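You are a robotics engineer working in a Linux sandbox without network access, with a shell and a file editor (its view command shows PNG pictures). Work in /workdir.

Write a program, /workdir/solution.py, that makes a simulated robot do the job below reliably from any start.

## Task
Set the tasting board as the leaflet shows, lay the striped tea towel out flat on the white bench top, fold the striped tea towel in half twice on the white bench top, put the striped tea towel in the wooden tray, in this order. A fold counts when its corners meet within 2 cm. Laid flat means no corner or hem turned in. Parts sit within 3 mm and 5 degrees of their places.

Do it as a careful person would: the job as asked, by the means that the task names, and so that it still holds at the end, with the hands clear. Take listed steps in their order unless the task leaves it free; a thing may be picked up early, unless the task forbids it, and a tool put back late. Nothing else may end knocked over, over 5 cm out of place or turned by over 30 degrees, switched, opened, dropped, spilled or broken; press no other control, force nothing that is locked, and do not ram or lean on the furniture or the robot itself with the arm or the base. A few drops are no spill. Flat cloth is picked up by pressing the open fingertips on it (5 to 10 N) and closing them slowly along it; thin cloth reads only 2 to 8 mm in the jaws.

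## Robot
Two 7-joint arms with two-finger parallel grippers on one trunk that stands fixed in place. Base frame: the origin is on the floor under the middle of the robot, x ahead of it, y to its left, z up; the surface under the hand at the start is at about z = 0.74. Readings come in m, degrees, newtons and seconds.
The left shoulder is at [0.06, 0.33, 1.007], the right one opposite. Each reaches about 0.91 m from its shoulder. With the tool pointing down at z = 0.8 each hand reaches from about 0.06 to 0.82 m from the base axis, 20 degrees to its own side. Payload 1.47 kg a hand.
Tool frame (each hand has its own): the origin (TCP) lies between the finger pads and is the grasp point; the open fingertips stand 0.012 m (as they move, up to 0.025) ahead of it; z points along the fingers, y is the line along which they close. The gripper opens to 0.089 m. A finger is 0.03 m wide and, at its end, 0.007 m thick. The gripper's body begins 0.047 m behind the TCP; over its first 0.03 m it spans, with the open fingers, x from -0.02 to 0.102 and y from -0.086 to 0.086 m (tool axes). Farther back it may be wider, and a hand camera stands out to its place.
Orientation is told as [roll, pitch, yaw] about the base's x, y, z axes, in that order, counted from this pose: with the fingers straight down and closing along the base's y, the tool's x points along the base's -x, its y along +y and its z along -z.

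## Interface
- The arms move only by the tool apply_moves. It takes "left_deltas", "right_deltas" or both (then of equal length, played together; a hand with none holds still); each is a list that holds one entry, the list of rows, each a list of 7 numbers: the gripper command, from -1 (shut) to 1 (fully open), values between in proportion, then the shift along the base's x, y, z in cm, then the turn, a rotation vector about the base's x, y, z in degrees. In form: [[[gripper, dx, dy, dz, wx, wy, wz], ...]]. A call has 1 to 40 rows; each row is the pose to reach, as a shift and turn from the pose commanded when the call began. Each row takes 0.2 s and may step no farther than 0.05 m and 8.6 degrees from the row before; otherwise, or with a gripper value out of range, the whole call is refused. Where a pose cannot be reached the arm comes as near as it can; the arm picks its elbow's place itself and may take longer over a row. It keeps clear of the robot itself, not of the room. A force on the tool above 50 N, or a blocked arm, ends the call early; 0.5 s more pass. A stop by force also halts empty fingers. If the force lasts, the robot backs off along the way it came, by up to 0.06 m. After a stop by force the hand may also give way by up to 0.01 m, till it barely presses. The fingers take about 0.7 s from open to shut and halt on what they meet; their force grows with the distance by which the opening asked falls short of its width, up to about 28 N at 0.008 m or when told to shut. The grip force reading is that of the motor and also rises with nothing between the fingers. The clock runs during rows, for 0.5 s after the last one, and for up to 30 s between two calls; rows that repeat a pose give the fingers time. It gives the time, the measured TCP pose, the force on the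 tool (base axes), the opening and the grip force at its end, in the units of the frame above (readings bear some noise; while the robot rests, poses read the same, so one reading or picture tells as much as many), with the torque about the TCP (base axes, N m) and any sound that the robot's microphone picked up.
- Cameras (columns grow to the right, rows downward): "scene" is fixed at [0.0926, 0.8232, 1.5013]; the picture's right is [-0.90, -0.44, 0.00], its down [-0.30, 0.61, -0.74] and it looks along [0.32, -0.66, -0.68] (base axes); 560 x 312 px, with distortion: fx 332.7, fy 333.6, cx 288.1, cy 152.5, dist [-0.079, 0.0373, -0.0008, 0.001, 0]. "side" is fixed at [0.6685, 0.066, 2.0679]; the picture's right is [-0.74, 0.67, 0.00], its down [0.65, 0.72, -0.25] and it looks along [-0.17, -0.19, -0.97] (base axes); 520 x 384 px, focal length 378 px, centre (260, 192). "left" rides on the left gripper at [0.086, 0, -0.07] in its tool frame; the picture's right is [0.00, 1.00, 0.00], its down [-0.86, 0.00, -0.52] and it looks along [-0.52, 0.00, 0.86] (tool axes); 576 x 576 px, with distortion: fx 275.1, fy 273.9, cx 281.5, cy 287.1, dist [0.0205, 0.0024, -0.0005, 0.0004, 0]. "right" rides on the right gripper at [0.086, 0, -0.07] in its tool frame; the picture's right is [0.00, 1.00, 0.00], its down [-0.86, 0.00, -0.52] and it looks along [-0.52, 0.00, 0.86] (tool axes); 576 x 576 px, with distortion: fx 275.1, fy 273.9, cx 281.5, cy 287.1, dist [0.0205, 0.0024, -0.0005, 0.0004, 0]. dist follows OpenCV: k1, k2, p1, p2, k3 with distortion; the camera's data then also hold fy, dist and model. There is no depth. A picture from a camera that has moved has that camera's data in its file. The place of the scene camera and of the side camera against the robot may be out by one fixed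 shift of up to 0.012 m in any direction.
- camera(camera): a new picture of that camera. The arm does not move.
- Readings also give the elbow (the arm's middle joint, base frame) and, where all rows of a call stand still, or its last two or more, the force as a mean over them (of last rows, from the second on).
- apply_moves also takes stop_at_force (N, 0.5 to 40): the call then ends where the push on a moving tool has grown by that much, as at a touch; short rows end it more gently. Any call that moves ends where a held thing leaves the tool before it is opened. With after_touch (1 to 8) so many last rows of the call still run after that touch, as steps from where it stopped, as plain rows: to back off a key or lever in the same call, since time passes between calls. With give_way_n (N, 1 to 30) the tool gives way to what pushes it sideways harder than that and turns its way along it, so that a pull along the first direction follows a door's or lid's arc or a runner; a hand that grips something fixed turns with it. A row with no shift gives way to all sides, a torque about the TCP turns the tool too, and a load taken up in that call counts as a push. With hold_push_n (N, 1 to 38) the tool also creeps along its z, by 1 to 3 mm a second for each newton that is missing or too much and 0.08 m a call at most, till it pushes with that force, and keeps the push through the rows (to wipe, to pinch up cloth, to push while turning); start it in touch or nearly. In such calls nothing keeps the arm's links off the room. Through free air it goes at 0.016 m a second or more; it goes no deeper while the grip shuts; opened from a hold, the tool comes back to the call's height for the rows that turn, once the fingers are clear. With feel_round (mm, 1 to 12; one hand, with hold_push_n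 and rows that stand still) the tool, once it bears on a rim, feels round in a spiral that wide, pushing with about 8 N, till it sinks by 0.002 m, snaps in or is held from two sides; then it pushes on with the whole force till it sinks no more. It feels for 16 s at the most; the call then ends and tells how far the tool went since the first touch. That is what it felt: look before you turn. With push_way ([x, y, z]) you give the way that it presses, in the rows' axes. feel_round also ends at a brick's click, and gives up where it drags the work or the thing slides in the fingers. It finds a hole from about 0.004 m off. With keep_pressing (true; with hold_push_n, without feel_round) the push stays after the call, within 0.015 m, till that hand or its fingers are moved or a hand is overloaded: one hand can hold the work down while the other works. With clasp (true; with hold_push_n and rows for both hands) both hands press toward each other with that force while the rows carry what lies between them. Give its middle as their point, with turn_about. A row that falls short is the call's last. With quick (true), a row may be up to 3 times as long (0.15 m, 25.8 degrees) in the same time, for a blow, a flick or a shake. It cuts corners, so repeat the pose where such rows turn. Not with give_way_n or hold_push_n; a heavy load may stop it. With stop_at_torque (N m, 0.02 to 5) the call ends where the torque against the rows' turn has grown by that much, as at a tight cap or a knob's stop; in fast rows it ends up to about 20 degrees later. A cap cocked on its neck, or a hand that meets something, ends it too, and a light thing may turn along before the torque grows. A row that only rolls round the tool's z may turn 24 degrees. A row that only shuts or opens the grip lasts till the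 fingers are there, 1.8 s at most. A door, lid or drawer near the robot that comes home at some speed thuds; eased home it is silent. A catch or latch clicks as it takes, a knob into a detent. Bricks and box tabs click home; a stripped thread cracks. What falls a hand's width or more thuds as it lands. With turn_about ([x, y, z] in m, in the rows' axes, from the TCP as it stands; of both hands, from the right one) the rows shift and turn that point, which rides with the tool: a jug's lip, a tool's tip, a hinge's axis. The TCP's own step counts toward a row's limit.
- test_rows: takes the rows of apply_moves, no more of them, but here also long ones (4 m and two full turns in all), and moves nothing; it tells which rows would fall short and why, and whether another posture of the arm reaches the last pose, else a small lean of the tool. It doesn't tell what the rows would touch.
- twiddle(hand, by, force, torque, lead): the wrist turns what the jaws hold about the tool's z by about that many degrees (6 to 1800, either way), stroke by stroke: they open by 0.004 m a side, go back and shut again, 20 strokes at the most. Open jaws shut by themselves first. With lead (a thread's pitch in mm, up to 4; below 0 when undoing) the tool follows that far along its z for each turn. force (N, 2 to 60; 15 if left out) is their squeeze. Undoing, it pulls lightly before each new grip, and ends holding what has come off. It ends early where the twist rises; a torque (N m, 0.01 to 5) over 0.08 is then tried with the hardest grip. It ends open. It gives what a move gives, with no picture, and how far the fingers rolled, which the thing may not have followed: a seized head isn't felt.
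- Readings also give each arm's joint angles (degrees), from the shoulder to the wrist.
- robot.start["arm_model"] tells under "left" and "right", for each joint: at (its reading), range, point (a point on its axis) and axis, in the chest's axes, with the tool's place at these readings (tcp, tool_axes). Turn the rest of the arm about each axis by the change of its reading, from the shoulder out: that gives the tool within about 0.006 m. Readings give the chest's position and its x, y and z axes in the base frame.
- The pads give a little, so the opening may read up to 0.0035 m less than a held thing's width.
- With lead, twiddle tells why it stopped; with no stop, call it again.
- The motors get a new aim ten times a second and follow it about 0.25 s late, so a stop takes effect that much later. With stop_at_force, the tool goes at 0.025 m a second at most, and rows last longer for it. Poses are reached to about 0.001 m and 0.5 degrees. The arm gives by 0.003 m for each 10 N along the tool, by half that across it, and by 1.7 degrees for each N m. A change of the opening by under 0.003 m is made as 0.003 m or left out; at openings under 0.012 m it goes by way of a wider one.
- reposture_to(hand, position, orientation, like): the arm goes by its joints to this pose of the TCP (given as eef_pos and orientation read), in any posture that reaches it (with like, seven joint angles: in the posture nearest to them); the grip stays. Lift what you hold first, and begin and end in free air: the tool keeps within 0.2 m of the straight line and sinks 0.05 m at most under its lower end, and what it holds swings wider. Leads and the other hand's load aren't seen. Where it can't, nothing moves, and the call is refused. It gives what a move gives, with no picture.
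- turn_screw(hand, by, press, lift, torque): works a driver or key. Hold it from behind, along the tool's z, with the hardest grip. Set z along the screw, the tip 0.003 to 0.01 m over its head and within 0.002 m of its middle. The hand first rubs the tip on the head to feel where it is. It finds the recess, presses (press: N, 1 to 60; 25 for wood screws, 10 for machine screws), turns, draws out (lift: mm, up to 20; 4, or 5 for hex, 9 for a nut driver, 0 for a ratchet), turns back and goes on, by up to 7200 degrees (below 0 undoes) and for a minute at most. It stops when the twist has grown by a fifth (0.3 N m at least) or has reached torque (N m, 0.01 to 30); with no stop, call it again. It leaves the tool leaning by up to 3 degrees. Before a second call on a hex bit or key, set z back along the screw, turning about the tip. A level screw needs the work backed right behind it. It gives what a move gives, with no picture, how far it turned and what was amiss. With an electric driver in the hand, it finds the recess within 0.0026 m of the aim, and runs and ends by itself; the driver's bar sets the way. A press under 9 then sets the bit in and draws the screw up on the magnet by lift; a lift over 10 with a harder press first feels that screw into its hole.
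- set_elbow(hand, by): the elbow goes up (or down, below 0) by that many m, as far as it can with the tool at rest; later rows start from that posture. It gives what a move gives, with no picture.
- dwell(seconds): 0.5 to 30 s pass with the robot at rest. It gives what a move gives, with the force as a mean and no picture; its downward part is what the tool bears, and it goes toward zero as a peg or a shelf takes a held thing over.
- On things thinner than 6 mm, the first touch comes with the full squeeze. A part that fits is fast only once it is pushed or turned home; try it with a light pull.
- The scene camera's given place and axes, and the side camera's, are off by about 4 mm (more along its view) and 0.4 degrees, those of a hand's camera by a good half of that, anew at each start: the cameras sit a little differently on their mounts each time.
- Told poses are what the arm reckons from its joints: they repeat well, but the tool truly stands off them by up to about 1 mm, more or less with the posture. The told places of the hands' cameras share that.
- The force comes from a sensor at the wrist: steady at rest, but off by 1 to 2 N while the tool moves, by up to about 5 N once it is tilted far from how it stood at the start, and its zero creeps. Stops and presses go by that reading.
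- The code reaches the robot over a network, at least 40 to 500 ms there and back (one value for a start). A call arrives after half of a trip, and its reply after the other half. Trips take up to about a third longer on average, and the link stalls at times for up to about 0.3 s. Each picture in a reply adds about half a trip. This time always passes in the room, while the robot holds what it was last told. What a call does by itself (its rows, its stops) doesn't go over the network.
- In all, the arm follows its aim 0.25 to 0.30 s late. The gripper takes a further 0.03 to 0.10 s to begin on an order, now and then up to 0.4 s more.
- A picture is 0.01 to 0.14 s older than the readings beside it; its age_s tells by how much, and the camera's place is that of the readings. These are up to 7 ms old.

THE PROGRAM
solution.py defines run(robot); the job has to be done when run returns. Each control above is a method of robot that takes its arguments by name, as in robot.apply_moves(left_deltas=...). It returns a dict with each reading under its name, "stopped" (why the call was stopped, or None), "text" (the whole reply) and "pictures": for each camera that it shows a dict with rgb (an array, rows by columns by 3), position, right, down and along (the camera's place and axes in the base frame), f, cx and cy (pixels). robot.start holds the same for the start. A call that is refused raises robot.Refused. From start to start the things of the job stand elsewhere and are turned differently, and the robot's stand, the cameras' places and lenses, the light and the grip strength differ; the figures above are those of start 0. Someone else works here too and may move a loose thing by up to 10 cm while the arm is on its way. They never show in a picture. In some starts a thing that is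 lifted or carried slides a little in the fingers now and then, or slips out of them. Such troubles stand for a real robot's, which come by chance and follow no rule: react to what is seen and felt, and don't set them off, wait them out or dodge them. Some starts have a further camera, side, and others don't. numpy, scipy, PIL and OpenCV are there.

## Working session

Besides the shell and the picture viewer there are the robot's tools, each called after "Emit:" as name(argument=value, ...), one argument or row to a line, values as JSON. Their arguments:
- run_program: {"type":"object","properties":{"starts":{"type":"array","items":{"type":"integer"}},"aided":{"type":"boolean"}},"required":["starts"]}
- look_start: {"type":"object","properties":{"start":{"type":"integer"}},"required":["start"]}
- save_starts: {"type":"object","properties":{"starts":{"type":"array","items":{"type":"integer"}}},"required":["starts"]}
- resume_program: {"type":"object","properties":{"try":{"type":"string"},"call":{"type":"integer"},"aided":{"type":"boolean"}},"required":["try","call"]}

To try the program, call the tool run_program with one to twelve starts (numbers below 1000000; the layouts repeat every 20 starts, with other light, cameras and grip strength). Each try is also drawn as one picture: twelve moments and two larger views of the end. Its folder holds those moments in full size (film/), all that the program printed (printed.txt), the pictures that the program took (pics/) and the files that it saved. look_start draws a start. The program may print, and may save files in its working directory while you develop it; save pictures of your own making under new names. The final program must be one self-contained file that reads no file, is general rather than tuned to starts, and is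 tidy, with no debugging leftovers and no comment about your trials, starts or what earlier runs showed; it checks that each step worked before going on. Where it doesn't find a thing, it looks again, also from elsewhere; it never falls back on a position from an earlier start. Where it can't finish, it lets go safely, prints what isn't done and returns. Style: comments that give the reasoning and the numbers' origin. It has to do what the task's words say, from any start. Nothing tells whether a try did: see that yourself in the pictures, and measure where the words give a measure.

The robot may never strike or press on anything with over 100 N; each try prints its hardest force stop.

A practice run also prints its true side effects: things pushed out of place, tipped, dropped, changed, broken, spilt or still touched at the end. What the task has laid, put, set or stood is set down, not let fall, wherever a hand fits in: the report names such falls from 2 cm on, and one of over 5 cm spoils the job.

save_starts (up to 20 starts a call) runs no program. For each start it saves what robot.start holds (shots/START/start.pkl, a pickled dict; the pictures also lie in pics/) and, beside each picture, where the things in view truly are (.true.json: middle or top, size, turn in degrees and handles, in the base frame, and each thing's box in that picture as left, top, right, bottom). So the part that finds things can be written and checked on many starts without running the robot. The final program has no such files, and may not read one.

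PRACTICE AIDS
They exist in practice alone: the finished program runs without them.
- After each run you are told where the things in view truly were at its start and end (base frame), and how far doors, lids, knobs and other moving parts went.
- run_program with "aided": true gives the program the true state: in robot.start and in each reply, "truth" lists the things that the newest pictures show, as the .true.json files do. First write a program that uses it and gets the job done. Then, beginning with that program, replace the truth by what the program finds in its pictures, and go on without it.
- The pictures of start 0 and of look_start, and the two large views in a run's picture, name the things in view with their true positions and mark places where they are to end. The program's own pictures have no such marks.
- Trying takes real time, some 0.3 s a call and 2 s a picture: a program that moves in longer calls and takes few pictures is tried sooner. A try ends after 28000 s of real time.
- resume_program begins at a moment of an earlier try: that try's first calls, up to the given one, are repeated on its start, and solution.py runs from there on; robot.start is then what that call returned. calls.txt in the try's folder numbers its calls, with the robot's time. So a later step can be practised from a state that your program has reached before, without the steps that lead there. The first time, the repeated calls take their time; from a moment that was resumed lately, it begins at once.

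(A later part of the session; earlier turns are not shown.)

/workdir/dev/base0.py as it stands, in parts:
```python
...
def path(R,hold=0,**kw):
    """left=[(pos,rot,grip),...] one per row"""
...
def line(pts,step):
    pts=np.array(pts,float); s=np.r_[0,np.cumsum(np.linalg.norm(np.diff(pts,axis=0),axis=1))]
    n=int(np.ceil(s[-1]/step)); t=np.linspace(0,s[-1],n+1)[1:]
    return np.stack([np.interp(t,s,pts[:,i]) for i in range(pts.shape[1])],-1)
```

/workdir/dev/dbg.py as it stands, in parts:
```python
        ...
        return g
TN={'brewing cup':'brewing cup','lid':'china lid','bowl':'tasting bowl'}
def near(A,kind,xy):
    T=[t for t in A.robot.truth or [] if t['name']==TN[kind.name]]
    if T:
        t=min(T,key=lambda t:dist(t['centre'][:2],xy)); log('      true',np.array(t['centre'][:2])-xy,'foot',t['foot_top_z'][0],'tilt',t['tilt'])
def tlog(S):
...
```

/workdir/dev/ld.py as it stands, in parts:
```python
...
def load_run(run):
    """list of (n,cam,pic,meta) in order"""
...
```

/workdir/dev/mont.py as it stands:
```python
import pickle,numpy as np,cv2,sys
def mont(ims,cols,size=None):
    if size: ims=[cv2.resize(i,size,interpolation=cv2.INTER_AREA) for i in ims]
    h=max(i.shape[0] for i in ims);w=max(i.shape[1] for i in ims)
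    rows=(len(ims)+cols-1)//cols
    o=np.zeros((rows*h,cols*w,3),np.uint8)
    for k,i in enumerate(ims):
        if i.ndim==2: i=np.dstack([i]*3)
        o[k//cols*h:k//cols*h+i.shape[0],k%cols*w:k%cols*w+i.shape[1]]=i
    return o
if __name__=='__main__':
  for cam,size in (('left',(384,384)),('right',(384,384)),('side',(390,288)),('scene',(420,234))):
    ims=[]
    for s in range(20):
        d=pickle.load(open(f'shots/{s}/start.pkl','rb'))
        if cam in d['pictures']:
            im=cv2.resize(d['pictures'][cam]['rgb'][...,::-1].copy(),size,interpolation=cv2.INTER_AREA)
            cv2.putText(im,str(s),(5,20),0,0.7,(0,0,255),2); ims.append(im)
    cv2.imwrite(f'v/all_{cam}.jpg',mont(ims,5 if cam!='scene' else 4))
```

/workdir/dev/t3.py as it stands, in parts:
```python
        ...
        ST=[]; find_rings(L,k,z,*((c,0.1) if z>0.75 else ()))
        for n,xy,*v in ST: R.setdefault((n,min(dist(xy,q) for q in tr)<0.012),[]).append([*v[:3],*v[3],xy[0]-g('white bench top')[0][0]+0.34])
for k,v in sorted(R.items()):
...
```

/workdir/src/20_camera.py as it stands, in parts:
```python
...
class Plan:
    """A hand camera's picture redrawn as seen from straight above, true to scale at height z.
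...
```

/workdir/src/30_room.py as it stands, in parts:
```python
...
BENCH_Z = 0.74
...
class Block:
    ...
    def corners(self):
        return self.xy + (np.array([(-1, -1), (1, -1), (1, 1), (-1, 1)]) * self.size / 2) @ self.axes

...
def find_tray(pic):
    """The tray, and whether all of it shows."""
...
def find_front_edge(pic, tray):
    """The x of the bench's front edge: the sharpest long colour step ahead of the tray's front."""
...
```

```bash
cd /workdir; cat src/40_board.py; grep -v '^        T' runs/024_start3/log.txt | sed -e 's/J\[[^]]*\]//g' | cut -c1-230 | tail -95
```

```text
# ---------------------------------------------------------------------------- the tasting board

# The leaflet: the cup into the large recess, the lid onto it, a bowl into each small recess.
# width: where the fingers take the part; grip_z: the TCP's height over its foot, which puts
# the pads on the cup's wall, the lid's knob and the bowl's rim; seat: the circle that takes
# it, whose own foot is at seat_z; foot_z: where the part's foot comes to rest, as felt.
Step = namedtuple("Step", "kind width grip_z seat seat_z foot_z")
SET_CUP = Step(CUP, 0.057, 0.058, LARGE_RECESS, BOARD_Z, BOARD_Z - 0.007)
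SET_LID = Step(LID, 0.016, 0.043, CUP_MOUTH, SET_CUP.foot_z, SET_CUP.foot_z + 0.049)
SET_BOWL = Step(BOWL, 0.056, 0.044, SMALL_RECESS, BOARD_Z, BOARD_Z - 0.006)
# Of the 3 mm allowed. A part that rides on its seat's edge is 6 mm too high as well, and the
# slanting view makes that another 3 mm or more.
IN_PLACE = 0.0022


class BoardSetter:
    """Sets the parts on the board with the left hand, on whose side they stand."""

    def __init__(self, bench):
        self.bench, self.arms = bench, bench.arms
        self.seats = {}       # the free ones, by their kind
        self.placed = []
        self.taken_at = None  # the pose at which the last part left the bench

    def run(self):
        self.calibrate()
        for step in (SET_CUP, SET_LID, SET_BOWL, SET_BOWL, SET_BOWL):
            self.set_part(step)

    @property
    def hand(self):
        return self.arms.pose["left"]

    def go(self, *poses, **options):
        return self.arms.move({"left": list(poses)}, **options)

    def look_at_board(self, turn, z):
        old = self.bench.board
        pic = self.bench.look_at("left", old.xy, z, mid_yaw("left", old.xy) + turn)
        self.bench.board = find_board(pic) or old
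        return pic

    def on_board(self, pic, kind, foot_z):
        board = self.bench.board
        return [xy for xy in find_rings(pic, kind, foot_z, board.xy, 0.2) if board.beside(xy) < 0.01]

    def calibrate(self):
        """Sees the four recesses from four sides and two heights, to learn the camera's mount."""
        views = []
        for turn, z in 2 * ((-120, 1.0), (-40, 0.89), (40, 1.0), (120, 0.89), (80, 0.95), (0, 0.92)):
            pic = self.look_at_board(turn, z)
            large = self.on_board(pic, LARGE_RECESS, BOARD_Z)[:1]
            small = self.on_board(pic, SMALL_RECESS, BOARD_Z)[:3]
            if len(large + small) == 4:
                middle = np.mean(large + small, 0)
                small.sort(key=lambda xy: (heading(xy - middle) - heading(large[0] - middle)) % 360)
                spots = np.array(large + small)
                if views and np.abs(spots - views[-1][1]).max() > 0.018:   # the board was moved
                    views = []
                views.append((pic, spots))
            if len(views) == 4:
                self.arms.mount["left"], spots = fit_mount(views, BOARD_Z)
                self.seats = {LARGE_RECESS: [spots[0]], SMALL_RECESS: list(spots[1:])}
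                log('mount',self.arms.mount['left'])
                return
        raise Failed("the board's recesses were not found")

    def set_part(self, step):
        for _ in range(12):
            part = self.choose(step)
            if self.take(step, part):
                if part.foot_z > BENCH_Z:
                    self.put_back(step)   # it stood askew; the flat bench rights it
                elif self.put(step):
                    return
            self.review(step)
        raise Failed(f"the {step.kind.name} is not in its place")

    def review(self, step):
        """After a mishap: looks where the board, its parts and its free seats are now."""
        for turn in (0, 70, -70, 130, -130):
            before = self.bench.board.xy
            pic = self.look_at_board(turn, 0.98)
            if dist(before, self.bench.board.xy) > 0.015:
                for part in self.placed:
                    guess = part.xy + self.bench.board.xy - before
                    part.xy = min(self.on_board(pic, part.kind, part.foot_z) or [guess],
                                  key=lambda xy: dist(xy, guess))
            self.bench.parts = [p for p in self.bench.parts if p.foot_z == BENCH_Z] + self.placed
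            self.bench.note_parts(pic)
            strays = [xy for xy in self.on_board(pic, step.kind, step.foot_z + 0.003)
                      if all(p.kind is not step.kind or dist(p.xy, xy) > 0.02 for p in self.placed)]
            for xy in strays:
                self.bench.note(Part(step.kind, xy, step.foot_z + 0.003))
            self.seats[step.seat] = self.on_board(pic, step.seat, step.seat_z)
            if strays or self.seats[step.seat]:
                return

    def choose(self, step):
        """The part of this kind nearest to the board, which clears the way for the rest."""
        if not self.bench.all_parts_seen():
            for pic in self.bench.left_views():
                if self.bench.all_parts_seen() or self.right_bowl(pic):
                    break
        parts = [p for p in self.bench.parts if p.kind is step.kind and p not in self.placed]
        if not parts:
            raise Failed(f"no {step.kind.name} was found")
        return min(parts, key=lambda p: dist(p.xy, self.bench.board.xy))

    def right_bowl(self, pic):
        """Stands up a bowl that this picture shows on its side. True if there was one."""
        for patch in green_patches(pic):
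            if patch[0] > self.bench.edge and self.bench.clearance(np.array([[*patch, BENCH_Z]])) > 0.015:
                for turn in (0, 80, -80, 145, -145):
                    self.bench.travel({"left": Pose(patch, 0.9, mid_yaw("left", patch) + turn)}, 2)
                    found = find_tipped_bowl(self.arms.picture("left"), patch)
                    if found:
                        return self.stand_up(*found)
        return False

    def stand_up(self, rim, way):
        """Takes a tipped bowl across its rim, and leans the hand over till the bowl is upright."""
        step, best = SET_BOWL, (-0.004, None, None)
        for yaw in (wind("left", rim, heading(way) + flip) for flip in (0, 180)):
            for lean in (30, 20, 40, 10, 50):
                grasp = Pose(rim, TIPPED_RIM_Z + 0.004, yaw, -lean * way, step.width + 0.022)
                upright = grasp.but(z=BENCH_Z + step.grip_z, lean=(TIPPED_DEGREES - lean) * way, gap=0.0)
                points = np.vstack([hand_points(grasp), hand_points(upright.but(gap=grasp.gap))])
                room = min(self.bench.clearance(points), points[:, 2].min() - BENCH_Z, 0.005)
                if (room > best[0] and abs(yaw - mid_yaw("left", rim)) < 150
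                        and all(NEAREST < stretch("left", p) < FARTHEST for p in (grasp, upright))):
                    best = (room, grasp, upright)
        _, grasp, upright = best
        log('STAND UP',rim,heading(way),grasp and (grasp.yaw,grasp.lean))
        if grasp is None:
            raise Failed("the hand cannot get at a tipped bowl")
        if self.grasp(step, grasp):
            self.go(grasp.but(z=upright.z + 0.012, gap=0.0), upright.but(z=upright.z + 0.015),
                    step=0.01, turn=5.0)
            self.lower(upright)
            self.let_go(step, Part(BOWL, rim, BENCH_Z)); near(self.arms,BOWL,rim)
        return True

    def grasp_pose(self, step, part):
        """The grasp with most room round the hand; it leans only about the line of closing."""
        best = (-np.inf, None)
        for yaw in mid_yaw("left", part.xy) + np.arange(-135.0, 136.0, 15.0):
            for pitch in (0, 8, -8, 16, -16, 24, -24):
                pose = Pose(part.xy, part.foot_z + step.grip_z, yaw, pitch * direction(yaw),
                            step.width + 0.018)
                if all(NEAREST < stretch("left", pose.but(z=pose.z + up)) < FARTHEST for up in (0, 0.06)):
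                    room = min(self.bench.clearance(hand_points(pose), part), 0.02)
                    score = room - 0.0006 * abs(pitch) - 0.00001 * abs(yaw - self.hand.yaw)
                    if room > -0.004 and score > best[0]:
                        best = (score, pose)
        if best[1] is None:
            raise Failed(f"the hand cannot get at the {step.kind.name}")
        return best[1]

    def see_again(self, part):
        """Corrects the part's place from a new picture, or forgets the part if it isn't there."""
        pic = self.arms.picture("left")
        self.bench.parts = [p for p in self.bench.parts if p is not part]
        found = find_rings(pic, part.kind, part.foot_z, part.xy, 0.05)
        self.bench.note_parts(pic, part.xy, 0.17)
        if found:
            part.xy = found[0]
            self.bench.note(part)
        return bool(found)

    def grasp(self, step, pose):
        """Goes down round the part and shuts the fingers. True if they hold its width."""
        above = pose.but(z=pose.z + 0.04)
        if dist(self.hand.pos, above.pos) > 0.03:
            self.bench.travel({"left": above})
        self.go(above, rest=1)
        if self.go(pose, step=0.008, stop_at_force=4):
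            self.arms.grip({"left": 0.0})
            if abs(self.arms.gap("left") - step.width) < 0.005:
                return True
            self.arms.grip({"left": pose.gap})
        self.go(above)
        log('MISSED',step.kind.name)
        return False

    def take(self, step, part):
        """Grips the part; one on the bench is first seen once more from just above."""
        pose = self.grasp_pose(step, part)
        for _ in range(3 if part.foot_z == BENCH_Z else 0):
            self.bench.travel({"left": pose.but(z=pose.z + 0.05, gap=FULL_GAP)}, rest=2)
            if not self.see_again(part):
                return False
            if dist(part.xy, pose.xy) < 0.012:
                # Seen from here, a rim's rounded lip reads 0.7 mm too far from the camera.
                self.taken_at = pose = pose.but(xy=part.xy - 0.0007 * direction(pose.yaw))
                break
            pose = self.grasp_pose(step, part)
        self.bench.parts.remove(part)
        return self.grasp(step, pose)

    def load(self, step, pose):
        """Points on the hand and on the part in it."""
        rim = [(*(pose.xy + 0.03 * way), pose.z - step.grip_z + up)
               for way in AROUND[::6] for up in (0.0, step.kind.rim)]
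        return np.vstack([hand_points(pose.but(gap=step.width)), rim])

    def lowest(self, step, pose):
        """The pose, raised till hand and part clear everything by 11 mm."""
        for z in np.arange(pose.z, 1.0, 0.005):
            if self.bench.clearance(self.load(step, pose.but(z=z))) > 0.011:
                break
        return pose.but(z=z)

    def carry(self, step, goal):
        """Carries the part low, round things rather than over them, so that a slip is no fall."""
        start = self.hand
        floor = BENCH_Z + step.grip_z + 0.008
        pitch = start.lean @ direction(start.yaw)
        count = int(max(dist(start.xy, goal.xy) / 0.02, abs(start.yaw - goal.yaw) / 7.0)) + 2
        routes = []
        for bow in (0.0, 0.05, -0.05, 0.1, -0.1):
            route = []
            for t in np.linspace(0.0, 1.0, count):
                pose = start.toward(goal, t)
                aside = bow * np.sin(np.pi * t) * left_of(unit(goal.xy - start.xy))
                route.append(self.lowest(step, Pose(pose.xy + aside, floor, pose.yaw,
                                                    pitch * direction(pose.yaw), 0.0)))
            if bow == 0.0 or all(p.xy[0] > self.bench.edge + 0.04
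                                 and NEAREST < stretch("left", p) < FARTHEST for p in route):
                routes.append((np.mean([p.z for p in route]) + 0.05 * abs(bow), route))
        route = min(routes, key=lambda r: r[0])[1]
        heights = np.array([p.z for p in route[:-1]] + [goal.z])
        route = [p.but(z=heights[max(i - 1, 0):i + 2].max()) for i, p in enumerate(route)]
        self.go(*route, goal, step=0.016, turn=6.0, rest=2)
        if abs(self.arms.gap("left") - step.width) < 0.008:
            return True
        log('LOST',self.arms.gap('left'))
        self.arms.grip({"left": step.width + 0.014})
        return False

    def lower(self, pose):
        """Lowers the part till it bears. Gives how far above the pose that is."""
        self.go(pose.but(z=self.hand.z), step=0.02, rest=1)
        if self.go(pose.but(z=min(pose.z + 0.009, self.hand.z)), step=0.005, stop_at_force=3):
            self.go(pose.but(z=pose.z - 0.01), step=0.0015, stop_at_force=3)
        log('touch',self.hand.z-pose.z)
        return self.hand.z - pose.z

    def feel_in(self, pose):
        """Lowers the part into its seat, which has 1 mm of play. Gives how high it stays."""
        first = self.lower(pose)
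        if 0.0035 < first < 0.009:   # on the seat's edge, unless it has sunk in the fingers
            for way in AROUND[::12]:
                self.go(self.hand.but(z=pose.z + first + 0.009))
                if self.lower(pose.but(xy=pose.xy + 0.0016 * way)) < 0.0035:
                    break
        return self.hand.z - pose.z

    def let_go(self, step, part):
        """Opens and draws back to where the camera sees the part. True if it does."""
        self.arms.grip({"left": step.width + 0.014})
        z = part.foot_z + step.grip_z
        self.go(self.hand.but(z=z + 0.045), self.hand.but(z=z + 0.055, gap=FULL_GAP), step=0.02, rest=2)
        return self.see_again(part)

    def put_back(self, step, sunk=0.0):
        """Stands the held part where it was taken from the bench."""
        held = step._replace(grip_z=step.grip_z + sunk)
        pitch = self.hand.lean @ direction(self.hand.yaw)
        pose = self.taken_at.but(z=BENCH_Z + held.grip_z, lean=pitch * direction(self.taken_at.yaw), gap=0.0)
        self.go(self.lowest(held, self.hand), step=0.01)
        if self.carry(held, self.lowest(held, pose.but(z=pose.z + 0.012))):
            self.lower(pose)
            self.let_go(step, Part(step.kind, pose.xy, BENCH_Z))

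    def seat_poses(self, step, seat):
        """Poses to set the part down from and to see the seat from, past the part."""
        pitch = self.hand.lean @ direction(self.hand.yaw)
        z = step.foot_z + step.grip_z
        best = (-np.inf, None, None)
        for yaw in mid_yaw("left", seat) + np.arange(-135.0, 136.0, 7.5):
            down = Pose(seat, z, yaw, pitch * direction(yaw), 0.0)
            view = self.lowest(step, down.but(xy=seat + (step.seat.edge + 0.02) * direction(yaw),
                                              z=z + 0.03))
            if NEAREST < stretch("left", down) and stretch("left", view) < FARTHEST:
                points = hand_points(down.but(gap=step.width + 0.014))
                room = min(self.bench.clearance(points[points[:, 2] > BOARD_Z + 0.005]), 0.012)
                score = room - 0.08 * (view.z - z) - 0.00001 * abs(yaw - self.hand.yaw)
                best = max(best, (score, down, view), key=lambda b: b[0])
        if best[1] is None:
            raise Failed("the board is out of reach")
        return best[1:]

    def put(self, step):
        """Sets the held part on a seat, the farthest first. True if it is seen to sit there."""
        seats = self.seats[step.seat]
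        if not seats:
            return self.put_back(step)
        seat = max(seats, key=lambda s: dist(s, self.hand.xy))
        down, view = self.seat_poses(step, seat)
        if not self.carry(step, view):
            return False
        pic = self.arms.picture("left")
        found = find_rings({**pic, "gap": FULL_GAP}, step.seat, step.seat_z, seat, 0.04)
        if not found or dist(found[0], seat) > 0.012:
            log('PUT BACK',found)
            return self.put_back(step)
        # Two measures that agree are better than one; if they don't, the board has shifted.
        spot = (found[0] + seat) / 2 if dist(found[0], seat) < 0.002 else found[0]
        too_high = self.feel_in(down.but(xy=spot))
        if too_high > 0.0035:
            log('TOO HIGH'); near(self.arms,step.kind,self.hand.xy)
            return self.put_back(step, too_high)
        part = Part(step.kind, spot, step.foot_z)
        ok=self.let_go(step, part); log('PUT',step.kind.name,ok,part.xy-spot,'seat moved',found[0]-seat); near(self.arms,step.kind,self.hand.xy)
        if not ok or dist(part.xy, spot) > IN_PLACE:
            return False
        self.placed.append(part)
        self.seats[step.seat] = [s for s in seats if s is not seat]
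        if step is SET_CUP:
            self.seats[CUP_MOUTH] = [spot]
        return True
  #79 132.2s/106 apply {'stop_at_force': 4} l n7 [0.2492, 0.0049, 0.7838] [0.1, -0.2, 150.8] F[-0.6, -0.1, 0.0] g0.0739/0.0  
  #80 134.1s/108 apply  l n2 [0.2497, 0.0047, 0.7838] [0.2, -0.2, 150.8] F[-0.59, -0.05, 0.03] g0.0545/26.5  
  #81 139.7s/112 apply  l n24 [0.5188, 0.1035, 0.8462] [0.0, -0.3, 137.9] F[-0.59, 0.04, -0.62] g0.0539/25.7  
  #82 camera left
  #83 141.3s/114 apply  l n4 [0.5457, 0.0784, 0.8464] [0.0, -0.3, 137.9] F[-0.5, -0.1, -0.8] g0.0539/25.0  
  #84 143.9s/116 apply {'stop_at_force': 3} l n10 [0.5449, 0.0782, 0.8047] [0.0, -0.3, 137.9] F[-0.6, -0.2, -0.7] g0.0539/25.4  
  #85 145.6s/118 apply {'stop_at_force': 3} l n14 [0.5454, 0.0782, 0.8005] [0.0, -0.3, 137.9] F[-0.3, 0.0, 0.1] g0.0539/25.3  stopped in row 6 (left hand): the force on the tool changed by as much as was asked; the commanded pose 
touch 0.0045
  #86 146.4s/118 apply  l n1 [0.5458, 0.0778, 0.8092] [0.0, -0.3, 137.9] F[-0.5, 0.0, -0.5] g0.0539/24.8  
  #87 147.4s/119 apply  l n2 [0.5478, 0.0782, 0.8087] [-0.2, 0.2, 137.4] F[-0.7, 0.1, -0.8] g0.0539/25.1  
  #88 148.4s/120 apply {'stop_at_force': 3} l n2 [0.5482, 0.0781, 0.8053] [-0.2, 0.2, 137.4] F[-0.4, -0.1, -0.6] g0.0539/24.6  
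  #89 150.2s/122 apply {'stop_at_force': 3} l n14 [0.5485, 0.0781, 0.8] [-0.2, 0.2, 137.4] F[-0.9, -0.1, 0.4] g0.0539/25.4  stopped in row 6 (left hand): the force on the tool changed by as much as was asked; the commanded pose no
touch 0.004
  #90 151.0s/123 apply  l n1 [0.5479, 0.0779, 0.8094] [-0.2, 0.2, 137.4] F[-0.7, -0.2, -0.3] g0.0539/24.9  
  #91 152.1s/124 apply  l n2 [0.5464, 0.0796, 0.809] [0.1, 0.0, 137.6] F[-0.7, 0.2, -0.8] g0.0539/25.1  
  #92 153.1s/125 apply {'stop_at_force': 3} l n2 [0.5463, 0.0795, 0.8054] [0.1, 0.0, 137.6] F[-0.6, -0.1, -0.4] g0.0539/25.0  
  #93 154.8s/126 apply {'stop_at_force': 3} l n14 [0.5462, 0.0797, 0.8001] [0.1, 0.1, 137.6] F[-0.5, -0.5, 0.4] g0.0539/24.8  stopped in row 6 (left hand): the force on the tool changed by as much as was asked; the commanded pose 
touch 0.0041
  #94 155.6s/127 apply  l n1 [0.5463, 0.0799, 0.809] [0.1, 0.0, 137.6] F[-0.8, 0.1, -0.8] g0.0539/25.5  
  #95 156.7s/128 apply  l n2 [0.5449, 0.0797, 0.8092] [0.1, 0.0, 137.6] F[-0.7, -0.2, -0.4] g0.0539/25.8  
  #96 157.7s/129 apply {'stop_at_force': 3} l n2 [0.545, 0.0798, 0.8044] [0.1, 0.0, 137.6] F[-0.6, 0.1, -0.4] g0.0539/25.3  
  #97 159.5s/131 apply {'stop_at_force': 3} l n14 [0.545, 0.0796, 0.8002] [0.1, 0.0, 137.6] F[-0.2, -0.3, 0.0] g0.0539/25.2  stopped in row 6 (left hand): the force on the tool changed by as much as was asked; the commanded pose n
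touch 0.0042
  #98 160.3s/132 apply  l n1 [0.5446, 0.0798, 0.8089] [0.1, 0.0, 137.6] F[-0.6, -0.1, -0.6] g0.0539/25.2  
  #99 161.3s/132 apply  l n2 [0.5446, 0.0784, 0.8091] [0.1, 0.0, 137.6] F[-0.8, 0.0, -0.5] g0.0539/25.4  
  #100 162.3s/133 apply {'stop_at_force': 3} l n2 [0.5447, 0.0783, 0.8053] [0.1, 0.0, 137.6] F[-0.8, 0.0, -0.5] g0.0539/25.5  
  #101 164.3s/135 apply {'stop_at_force': 3} l n14 [0.5448, 0.0779, 0.7993] [0.1, 0.0, 137.6] F[-0.5, -0.3, 0.3] g0.0539/25.1  stopped in row 7 (left hand): the force on the tool changed by as much as was asked; the commanded pose
touch 0.0033
  #102 165.5s/136 apply  l n2 [0.5448, 0.0779, 0.7993] [0.1, 0.0, 137.6] F[-0.55, -0.27, 0.05] g0.0699/0.2  
  #103 167.3s/137 apply  l n6 [0.545, 0.0783, 0.8512] [0.1, 0.0, 137.6] F[-0.61, -0.13, -0.03] g0.0887/0.0  
  #104 camera left
PUT bowl False [0. 0.] seat moved [-0.0004  0.0001]
      true [ 0.0012 -0.0009] foot 0.748 tilt 13
  #105 168.4s/138 apply  l n1 [0.545, 0.0782, 0.8701] [0.1, 0.1, 137.6] F[-0.8, -0.2, -0.2] g0.0887/0.2  
  #106 170.2s/139 apply  l n6 [0.5646, 0.1223, 0.9798] [0.1, 0.1, 157.8] F[-0.58, -0.04, 0.28] g0.0887/0.0  
  #107 camera left
  #108 174.1s/143 apply  l n12 [0.5695, 0.0983, 0.9798] [-0.2, -0.1, -132.2] F[-0.7, -0.38, 0.07] g0.0887/0.1  
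  #109 camera left
  #110 179.7s/147 apply  l n21 [0.5847, 0.1352, 0.9794] [-0.1, -0.3, 87.9] F[-0.72, -0.22, -0.05] g0.0887/0.1  
  #111 camera left
  #112 182.6s/150 apply  l n7 [0.5451, 0.0738, 0.8391] [-0.2, 0.0, 47.1] F[-0.7, -0.3, 0.0] g0.0739/0.1  
  #113 183.6s/150 apply  l n2 [0.5448, 0.0743, 0.839] [-0.2, 0.0, 47.2] F[-0.76, -0.17, 0.01] g0.0739/0.1  
  #114 185.9s/152 apply {'stop_at_force': 4} l n7 [0.5443, 0.074, 0.7989] [-0.2, 0.0, 47.2] F[-0.9, -0.3, 0.1] g0.0739/0.0  
  #115 187.7s/153 apply  l n2 [0.5442, 0.0739, 0.799] [-0.2, 0.1, 47.2] F[-0.81, -0.48, 0.0] g0.0557/25.6  
  #116 189.9s/155 apply  l n8 [0.5442, 0.0743, 0.8639] [-0.2, 0.0, 47.2] F[-0.8, -0.2, -0.5] g0.0557/25.7  
  #117 195.8s/161 apply  l n26 [0.2497, 0.0044, 0.7956] [-0.3, -0.1, 150.3] F[-0.82, -0.48, -0.57] g0.0557/25.6  
  #118 196.8s/162 apply  l n2 [0.2499, 0.0045, 0.7962] [-0.3, -0.1, 150.8] F[-0.63, -0.34, -0.65] g0.0557/25.5  
  #119 197.8s/163 apply {'stop_at_force': 3} l n2 [0.25, 0.0043, 0.7931] [-0.3, -0.1, 150.8] F[-0.6, -0.5, -0.6] g0.0557/25.7  
  #120 199.7s/164 apply {'stop_at_force': 3} l n14 [0.2498, 0.0043, 0.7872] [-0.3, 0.0, 150.8] F[-0.7, -0.2, -0.1] g0.0557/25.7  stopped in row 7 (left hand): the force on the tool changed by as much as was asked; the commanded po
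touch 0.0032
  #121 200.9s/165 apply  l n2 [0.2498, 0.0042, 0.7872] [-0.3, 0.0, 150.8] F[-0.8, -0.35, -0.05] g0.0699/0.3  
  #122 202.7s/167 apply  l n6 [0.2496, 0.0048, 0.8386] [-0.3, 0.0, 150.7] F[-0.89, -0.32, -0.07] g0.0887/0.0  heard: thud 
  #123 camera left
  #124 204.0s/168 apply  l n2 [0.2495, 0.0048, 0.8703] [-0.3, 0.0, 150.7] F[-0.6, -0.3, -0.2] g0.0887/0.0  
  #125 206.8s/171 apply  l n11 [0.5647, 0.121, 0.9796] [0.4, -0.3, 157.3] F[-0.59, -0.4, -0.06] g0.0887/0.0  
  #126 camera left
  #127 210.7s/175 apply  l n12 [0.4298, 0.1209, 1.0796] [0.1, -0.2, 89.9] F[-0.82, -0.27, -0.09] g0.0887/0.0  
  #128 camera left
  #129 213.8s/178 apply  l n9 [0.4296, 0.3607, 1.0804] [0.1, -0.2, 89.9] F[-0.71, -0.13, -0.29] g0.0887/0.1  
  #130 camera left
  #131 217.3s/181 apply  l n11 [0.5503, 0.2501, 1.0599] [0.4, -0.1, 29.8] F[-0.67, -0.14, 0.08] g0.0887/0.1  
  #132 camera left
  #133 220.8s/184 apply  l n11 [0.4198, -0.0498, 1.0398] [0.3, -0.3, 89.8] F[-0.73, -0.54, -0.25] g0.0887/0.0  
  #134 camera left
  #135 225.2s/188 apply  l n15 [0.3502, 0.1999, 0.9996] [-0.1, -0.2, 179.8] F[-0.74, -0.42, 0.04] g0.0887/0.1  
  #136 camera left
  #137 228.0s/191 apply  l n8 [0.3495, 0.4202, 0.9993] [0.1, 0.0, 179.8] F[-0.77, 0.11, -0.26] g0.0887/0.1  
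  #138 camera left
  #139 231.1s/194 apply  l n9 [0.5801, 0.4004, 1.0302] [0.1, 0.0, 179.8] F[-0.58, -0.31, -0.07] g0.0887/0.1  
  #140 camera left
  #141 234.8s/197 apply  l n12 [0.22, 0.506, 0.8996] [0.3, -0.1, -132.7] F[-0.96, -0.16, -0.21] g0.0887/0.1  
  #142 camera left
  #143 238.4s/199 apply  l n14 [0.2204, 0.5072, 0.8999] [0.2, -0.1, -52.5] F[-0.68, -0.2, -0.03] g0.0887/0.1  
  #144 camera left
  #145 244.0s/203 apply  l n24 [0.2203, 0.5068, 0.9] [0.3, 0.1, 147.8] F[-0.79, -0.21, -0.05] g0.0887/0.1  
  #146 camera left
  #147 251.1s/207 apply  l n32 [0.2204, 0.5069, 0.8999] [0.3, 0.1, 12.4] F[-0.73, -0.24, 0.03] g0.0887/0.1  
  #148 camera left
  #149 259.9s/213 apply  l n40 [0.2204, 0.5067, 0.8998] [0.1, 0.2, 82.6] F[-0.82, -0.43, -0.03] g0.0887/0.0  
  #150 camera left
  #151 264.0s/215 apply  l n16 [0.5602, 0.1202, 1.03] [0.1, 0.0, 179.7] F[-0.42, -0.56, -0.07] g0.0887/0.0  
  #152 camera left
Traceback (most recent call last):
  File "solution.py", line 1487, in run
    B.survey(); BoardSetter(B).run()
                ~~~~~~~~~~~~~~~~~~^^
  File "solution.py", line 733, in run
    self.set_part(step)
    ~~~~~~~~~~~~~^^^^^^
  File "solution.py", line 775, in set_part
    part = self.choose(step)
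  File "solution.py", line 812, in choose
    raise Failed(f"no {step.kind.name} was found")
<run_path>.Failed: no bowl was found
```

```bash
cd /workdir; grep -v '^        T' runs/024_start3/log.txt | sed -e 's/J\[[^]]*\]//g' | cut -c1-200 | sed -n '/#66 /,/#80 /p'; ls runs/024_start3 runs/024_start3/pics | head -70 | tr '\n' ' '; cat dev/ld.py
```

```text
  #66 110.6s/90 apply  l n2 [0.3807, -0.0156, 0.7838] [-0.1, 0.1, 118.0] F[-0.56, 0.12, 0.11] g0.0551/26.3  
  #67 115.6s/93 apply  l n21 [0.5162, 0.1699, 0.8259] [-0.1, -0.1, 144.4] F[-0.61, -0.04, -0.74] g0.0551/25.8  
  #68 camera left
  #69 117.2s/95 apply  l n4 [0.5461, 0.1474, 0.8259] [-0.2, 0.2, 144.5] F[-0.7, 0.1, -0.8] g0.0551/26.0  
  #70 119.0s/97 apply {'stop_at_force': 3} l n6 [0.546, 0.1489, 0.8047] [-0.2, 0.2, 144.5] F[-0.4, 0.0, -0.6] g0.0551/25.9  
  #71 121.4s/99 apply {'stop_at_force': 3} l n14 [0.5462, 0.1478, 0.7957] [-0.1, 0.2, 144.5] F[-0.2, -0.1, 0.0] g0.0551/25.5  stopped in row 9 (left hand): the force on the tool changed by as much as 
touch -0.0003
  #72 122.6s/99 apply  l n2 [0.5461, 0.1478, 0.7957] [-0.1, 0.2, 144.5] F[-0.57, -0.17, -0.12] g0.0699/0.1  
  #73 124.4s/101 apply  l n6 [0.5462, 0.1486, 0.851] [-0.2, 0.2, 144.5] F[-0.63, 0.04, -0.13] g0.0887/0.1  
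  #74 camera left
PUT bowl True [-0.0006  0.0003] seat moved [-0.0001  0.    ]
      true [0.0008 0.0002] foot 0.752 tilt 0
  #75 125.6s/102 apply  l n1 [0.546, 0.1484, 0.8704] [-0.2, 0.3, 144.5] F[-0.4, 0.3, -0.4] g0.0887/0.1  
  #76 128.6s/104 apply  l n12 [0.253, 0.0037, 0.8341] [0.2, -0.2, 150.9] F[-0.58, -0.31, -0.27] g0.0887/0.1  
  #77 camera left
  #78 129.8s/105 apply  l n2 [0.2493, 0.0048, 0.8242] [0.1, -0.2, 150.8] F[-0.6, 0.1, 0.1] g0.0739/0.0  
  #79 132.2s/106 apply {'stop_at_force': 4} l n7 [0.2492, 0.0049, 0.7838] [0.1, -0.2, 150.8] F[-0.6, -0.1, 0.0] g0.0739/0.0  
  #80 134.1s/108 apply  l n2 [0.2497, 0.0047, 0.7838] [0.2, -0.2, 150.8] F[-0.59, -0.05, 0.03] g0.0545/26.5  
runs/024_start3: c003_right.pkl c005_left.pkl c007_left.pkl c009_left.pkl c011_left.pkl c013_left.pkl c015_left.pkl c017_left.pkl c022_left.pkl c028_left.pkl c031_left.pkl c036_left.pkl c042_left.pkl c044_left.pkl c047_left.pkl c049_left.pkl c054_left.pkl c060_left.pkl c063_left.pkl c068_left.pkl c074_left.pkl c077_left.pkl c082_left.pkl c104_left.pkl c107_left.pkl c109_left.pkl c111_left.pkl c123_left.pkl c126_left.pkl c128_left.pkl c130_left.pkl c132_left.pkl c134_left.pkl c136_left.pkl c138_left.pkl c140_left.pkl c142_left.pkl c144_left.pkl c146_left.pkl c148_left.pkl c150_left.pkl c152_left.pkl calls.txt film film.png log.txt pics printed.txt solution.py  runs/024_start3/pics: 000_left.json 000_left.png 000_right.json 000_right.png 000_scene.json 000_scene.png 000_side.json 000_side.png 003_right.json 003_right.png 006_left.json 006_left.png 008_left.json 008_left.png 011_left.json 011_left.png 013_left.json 013_left.png import pickle,glob,json,cv2,numpy as np,os,re
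def load_run(run):
    """list of (n,cam,pic,meta) in order"""
    out=[]
    pk=sorted(glob.glob(run+'/c[0-9]*_*.pkl'),key=lambda f:int(re.findall(r'/c(\d+)_',f)[0]))
    pics=sorted([f for f in glob.glob(run+'/pics/*.png') if not os.path.basename(f).startswith('000_')],key=lambda f:int(os.path.basename(f).split('_')[0]))
    J=[(f,json.load(open(f[:-4]+'.json'))) for f in pics]; j=0
    for f in pk:
        d=pickle.load(open(f,'rb')); cam=f[:-4].split('_')[-1]; p=d['pic']
        while j<len(J) and not (J[j][0].endswith(cam+'.png') and np.allclose(J[j][1]['position'],p['position'],atol=2e-4)): j+=1
        if j==len(J): break
        p['rgb']=cv2.imread(J[j][0])[...,::-1].copy(); j+=1
        out.append((int(re.findall(r'/c(\d+)_',f)[0]),cam,p,d))
    return out
```

```bash
cd /workdir; cat > /tmp/a.py <<'E'
import sys; sys.path.insert(0,'dev')
from ld import *
from mont import mont
L=load_run('runs/024_start3')
ims=[]
for n,cam,p,d in L:
    if n in (77,82,104,111,123,109):
        im=cv2.resize(p['rgb'][...,::-1][100:500,90:490].copy(),None,fx=1.2,fy=1.2); cv2.putText(im,str(n),(5,20),0,0.7,(0,0,255),2); ims.append(im)
        print(n,[(t['centre'],t['tilt'],t['foot_top_z']) for t in d['truth'] if t['name']=='tasting bowl'])
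cv2.imwrite('v/a.jpg',mont(ims,3))
E
python3 /tmp/a.py; grep -n "edge" src/30_room.py | head -20
```

```text
77 [([0.547, 0.148, 0.771], 0, [0.752, 0.79]), ([0.619, 0.147, 0.771], 0, [0.752, 0.79]), ([0.25, 0.005, 0.759], 0, [0.74, 0.778])]
82 [([0.547, 0.148, 0.771], 0, [0.752, 0.79]), ([0.619, 0.147, 0.771], 0, [0.752, 0.79]), ([0.519, 0.105, 0.822], 4, [0.8, 0.844])]
104 [([0.547, 0.148, 0.771], 0, [0.752, 0.79]), ([0.619, 0.147, 0.771], 0, [0.752, 0.79]), ([0.546, 0.077, 0.774], 13, [0.748, 0.8])]
109 [([0.547, 0.148, 0.771], 0, [0.752, 0.79]), ([0.619, 0.147, 0.771], 0, [0.752, 0.79]), ([0.546, 0.077, 0.774], 13, [0.748, 0.8])]
111 [([0.547, 0.148, 0.771], 0, [0.752, 0.79]), ([0.619, 0.147, 0.771], 0, [0.752, 0.79]), ([0.546, 0.077, 0.774], 13, [0.748, 0.8])]
123 [([0.547, 0.148, 0.771], 0, [0.752, 0.79]), ([0.619, 0.147, 0.771], 0, [0.752, 0.79]), ([0.277, 0.066, 0.023], 63, [-0.02, 0.067])]
75:def find_front_edge(pic, tray):
76:    """The x of the bench's front edge: the sharpest long colour step ahead of the tray's front."""
101:# edge: radius of the sharpest circle in a picture, at height rim over the thing's foot;
103:Kind = namedtuple("Kind", "name edge rim outward green height")
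105:CUP_MOUTH = Kind("cup's mouth", 0.029, 0.055, -1, False, 0.056)   # its outer edge, over dark wood
123:    """Middle and radius of the kind's edge near xy, and the share of the circle that fits."""
125:    radius, scatter = kind.edge, max(0.0004, 0.0001 + 0.35 * pixel_size(pic, xy, z))
146:    """Tells the kinds apart by their colours on circles inside and outside the edge."""
148:        return np.median(plan.sample(plan.colour, xy + AROUND * (kind.edge + out)), 0)
169:    half = int(kind.edge / plan.cell) + 3
171:    band = np.exp(-0.5 * (np.hypot(kx, ky) - kind.edge / plan.cell) ** 2 / 0.5)
172:    band /= band.sum() * kind.edge / plan.cell
181:        # Blur draws an edge in by up to a pixel, a colour edge by up to two.
183:        if (share > enough and abs(radius - kind.edge) < slack
```

View /workdir/v/a.jpg

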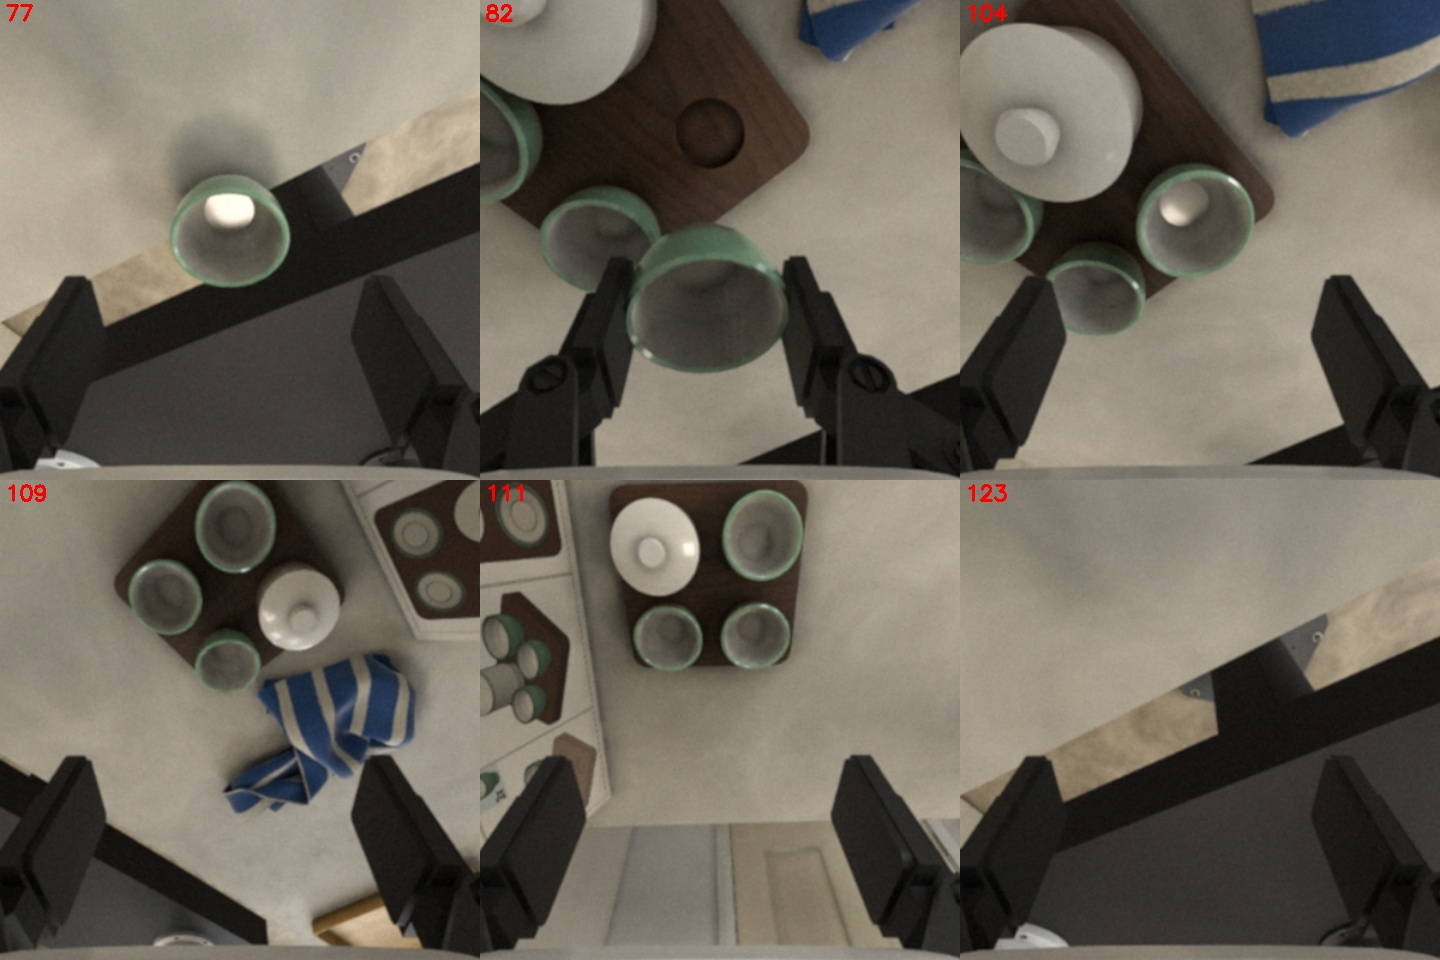

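```bash
cd /workdir; sed -n 1,100p src/30_room.py; ls runs | tr '\n' ' '
```

```text
# ---------------------------------------------------------------------------- the bench

BENCH_Z = 0.74
CLEAR_Z = 0.87                     # a TCP this high has its fingers above the lidded cup
CAMERA_OUT, CAMERA_UP = 0.086, 0.07
# Sizes as the hand cameras measure them.
BOARD_SIDE, BOARD_Z = 0.149, BENCH_Z + 0.018
TRAY_SIZE, TRAY_FLOOR_Z, TRAY_RIM_Z, TRAY_WALL = (0.225, 0.28), BENCH_Z + 0.005, BENCH_Z + 0.025, 0.008


class Block:
    """An upright obstacle: a rectangle, grown by a radius, up to a height."""

    def __init__(self, xy, top, size=(0.0, 0.0), yaw=0.0, radius=0.0):
        self.xy, self.size = np.array(xy, float), np.array(size, float)
        self.top, self.yaw, self.radius = top, yaw, radius

    @classmethod
    def round_outline(cls, outline, top):
        """The smallest block round an outline; its yaw is that of its shorter side."""
        xy, size, yaw = cv2.minAreaRect((1000 * outline).astype(np.float32))
        yaw += 90.0 if size[0] > size[1] else 0.0
        return cls(np.array(xy) / 1000, top, np.sort(size) / 1000, (yaw + 90.0) % 180.0 - 90.0)

    @property
    def axes(self):
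        return np.array([direction(self.yaw), direction(self.yaw + 90.0)])

    @property
    def corners(self):
        return self.xy + (np.array([(-1, -1), (1, -1), (1, 1), (-1, 1)]) * self.size / 2) @ self.axes

    def beside(self, xy):
        """Level distance of places from the block; below zero inside it."""
        out = np.abs((np.asarray(xy)[..., :2] - self.xy) @ self.axes.T) - self.size / 2
        return (np.linalg.norm(np.maximum(out, 0), axis=-1) + np.minimum(out.max(-1), 0)
                - self.radius)

    def clearance(self, points):
        return np.maximum(self.beside(points), points[..., 2] - self.top).min()


def dark_wood(plan):
    red, _, blue = np.moveaxis(plan.colour, -1, 0)
    return plan.opened((red < 0.62) & (blue < 0.42) & (red > 1.15 * blue) & plan.seen, 0.004)


def find_board(pic):
    plan = Plan(pic, BOARD_Z, cell=0.0015)
    for outline in plan.outlines(dark_wood(plan))[:4]:
        block = Block.round_outline(outline, BOARD_Z)
        # A slanting view adds up to 18 mm of the board's side to its top.
        if (np.abs(block.size - BOARD_SIDE - 0.006) < 0.014).all() and plan.shows_all(outline):
            return block
    return None


def find_tray(pic):
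    """The tray, and whether all of it shows."""
    plan = Plan(pic, TRAY_RIM_Z, cell=0.0015)
    red, green, blue = np.moveaxis(plan.colour, -1, 0)
    wood = plan.opened((red > 1.6 * blue) & (green > 1.3 * blue) & (red > 0.3) & plan.seen, 0.005)
    for outline in plan.outlines(plan.closed(wood, 0.01))[:4]:
        block = Block.round_outline(cv2.convexHull(outline.astype(np.float32))[:, 0], TRAY_RIM_Z)
        if plan.shows_all(outline):
            if (np.abs(block.size - TRAY_SIZE) < 0.02).all():
                return block, True
        elif area_of(outline) > 0.015 and (block.size < np.add(TRAY_SIZE, 0.03)).all():
            return block, False
    return None, False


def find_front_edge(pic, tray):
    """The x of the bench's front edge: the sharpest long colour step ahead of the tray's front."""
    near = tray.corners[:, 0].min()
    plan = Plan(pic, BENCH_Z, (near - 0.09, tray.xy[1] + 0.55), (0.09, 0.35), cell=0.002)
    step = np.abs(np.log(plan.colour[3:] / plan.colour[:-3])).sum(2)
    seen = plan.seen[3:] & plan.seen[:-3]
    steps = np.array([np.median(s[ok]) if ok.sum() > 100 else 0.0 for s, ok in zip(step, seen)])
    clear = np.flatnonzero(steps > max(0.12, 0.4 * steps.max()))
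    return plan.xy[clear[-1], 0, 0] + 0.001 if len(clear) else None


def find_leaflet(pic, board):
    """The leaning card behind the board as three steps, told by its prints of the board."""
    plan = Plan(pic, BENCH_Z, board.xy + (0.28, 0.0), (0.17, 0.3), cell=0.002)
    prints = [o for o in plan.outlines(dark_wood(plan))
              if 0.001 < area_of(o) < 0.03 and board.beside(o).min() > 0.02]
    if not prints:
        return None
    # The card has a blank margin round its prints, is 0.42 wide, 0.265 high and 0.19 deep.
    front, right = np.vstack(prints).min(0) - (0.035, 0.04)
    return [Block((front + back + 0.15, right + 0.25), BENCH_Z + up, (0.3, 0.5))
            for back, up in ((0.0, 0.06), (0.04, 0.13), (0.09, 0.27))]


# ---------------------------------------------------------------------------- round things

002_start0 003_start0 004_start0 004_start11 004_start13 004_start14 004_start2 004_start5 004_start7 004_start9 005_start14 005_start2 005_start5 005_start9 006_start6 007_start1 007_start10 007_start11 007_start13 007_start15 007_start17 007_start2 007_start5 007_start8 007_start9 008_start1 008_start12 008_start16 008_start3 008_start5 008_start9 009_start9 010_start9 011_start9 012_start9 013_start9 014_start9 015_start9 016_start9 017_start9 018_start0 018_start12 019_start0 019_start1 019_start12 019_start2 019_start3 019_start5 020_start104 020_start206 020_start25 020_start307 020_start408 020_start509 020_start610 020_start711 021_start1015 021_start25 021_start610 021_start711 021_start813 021_start914 022_start1116 022_start1217 022_start1318 022_start1419 022_start1500 022_start1601 022_start711 022_start914 023_start711 024_start1 024_start2 024_start3 024_start9 
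```

```bash
cd /workdir; cat > dev/t_edge.py <<'E'
import sys; sys.path.insert(0,'dev')
from ld import *
from mont import mont
G={}
exec(''.join(open(f).read() for f in sorted(glob.glob('src/[1-5]*.py'))),G); globals().update(G)
ims=[]
for run in sorted(glob.glob('runs/019*')+glob.glob('runs/02[0124]*')):
    L=load_run(run)[:3]
    tray,ok=find_tray(L[0][2])
    T=[t for l in L for t in l[3]['truth'] or [] if t['name']=='white bench top']
    bx=T[0].get('top') or T[0].get('centre')
    out=[]
    for n,cam,p,d in L[1:]:
        if cam=='left':
            e=find_front_edge(p,tray); out.append(None if e is None else round(1e3*(e-(bx[0]-0.35)),1))
            if n<7 and out[-1] is not None and abs(out[-1])>12 or run.endswith('024_start9') and n<7:
                P=Plan(p,BENCH_Z,(bx[0]-0.35,tray.xy[1]+0.55),(0.16,0.35),cell=0.0015)
                o=np.ascontiguousarray(np.clip(P.colour*190,0,255).astype(np.uint8)[::-1,::-1,::-1]); o[~P.seen[::-1,::-1]]//=2; cv2.putText(o,run[5:],(3,14),0,0.5,(0,0,255),1); cv2.line(o,(0,o.shape[0]//2),(30,o.shape[0]//2),(0,0,255)); ims.append(o)
    print(run[5:],bx[0],out,'tray front',round(1e3*(tray.corners[:,0].min()-bx[0]+0.35)))
cv2.imwrite('v/a.jpg',mont(ims[:9],3))
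E
python3 dev/t_edge.py
```

```text
Traceback (most recent call last):
  File "/workdir/dev/t_edge.py", line 9, in <module>
    tray,ok=find_tray(L[0][2])
            ~~~~~~~~~^^^^^^^^^
  File "<string>", line 443, in find_tray
  File "<string>", line 329, in __init__
  File "<string>", line 306, in unobstructed
KeyError: 'gap'
```

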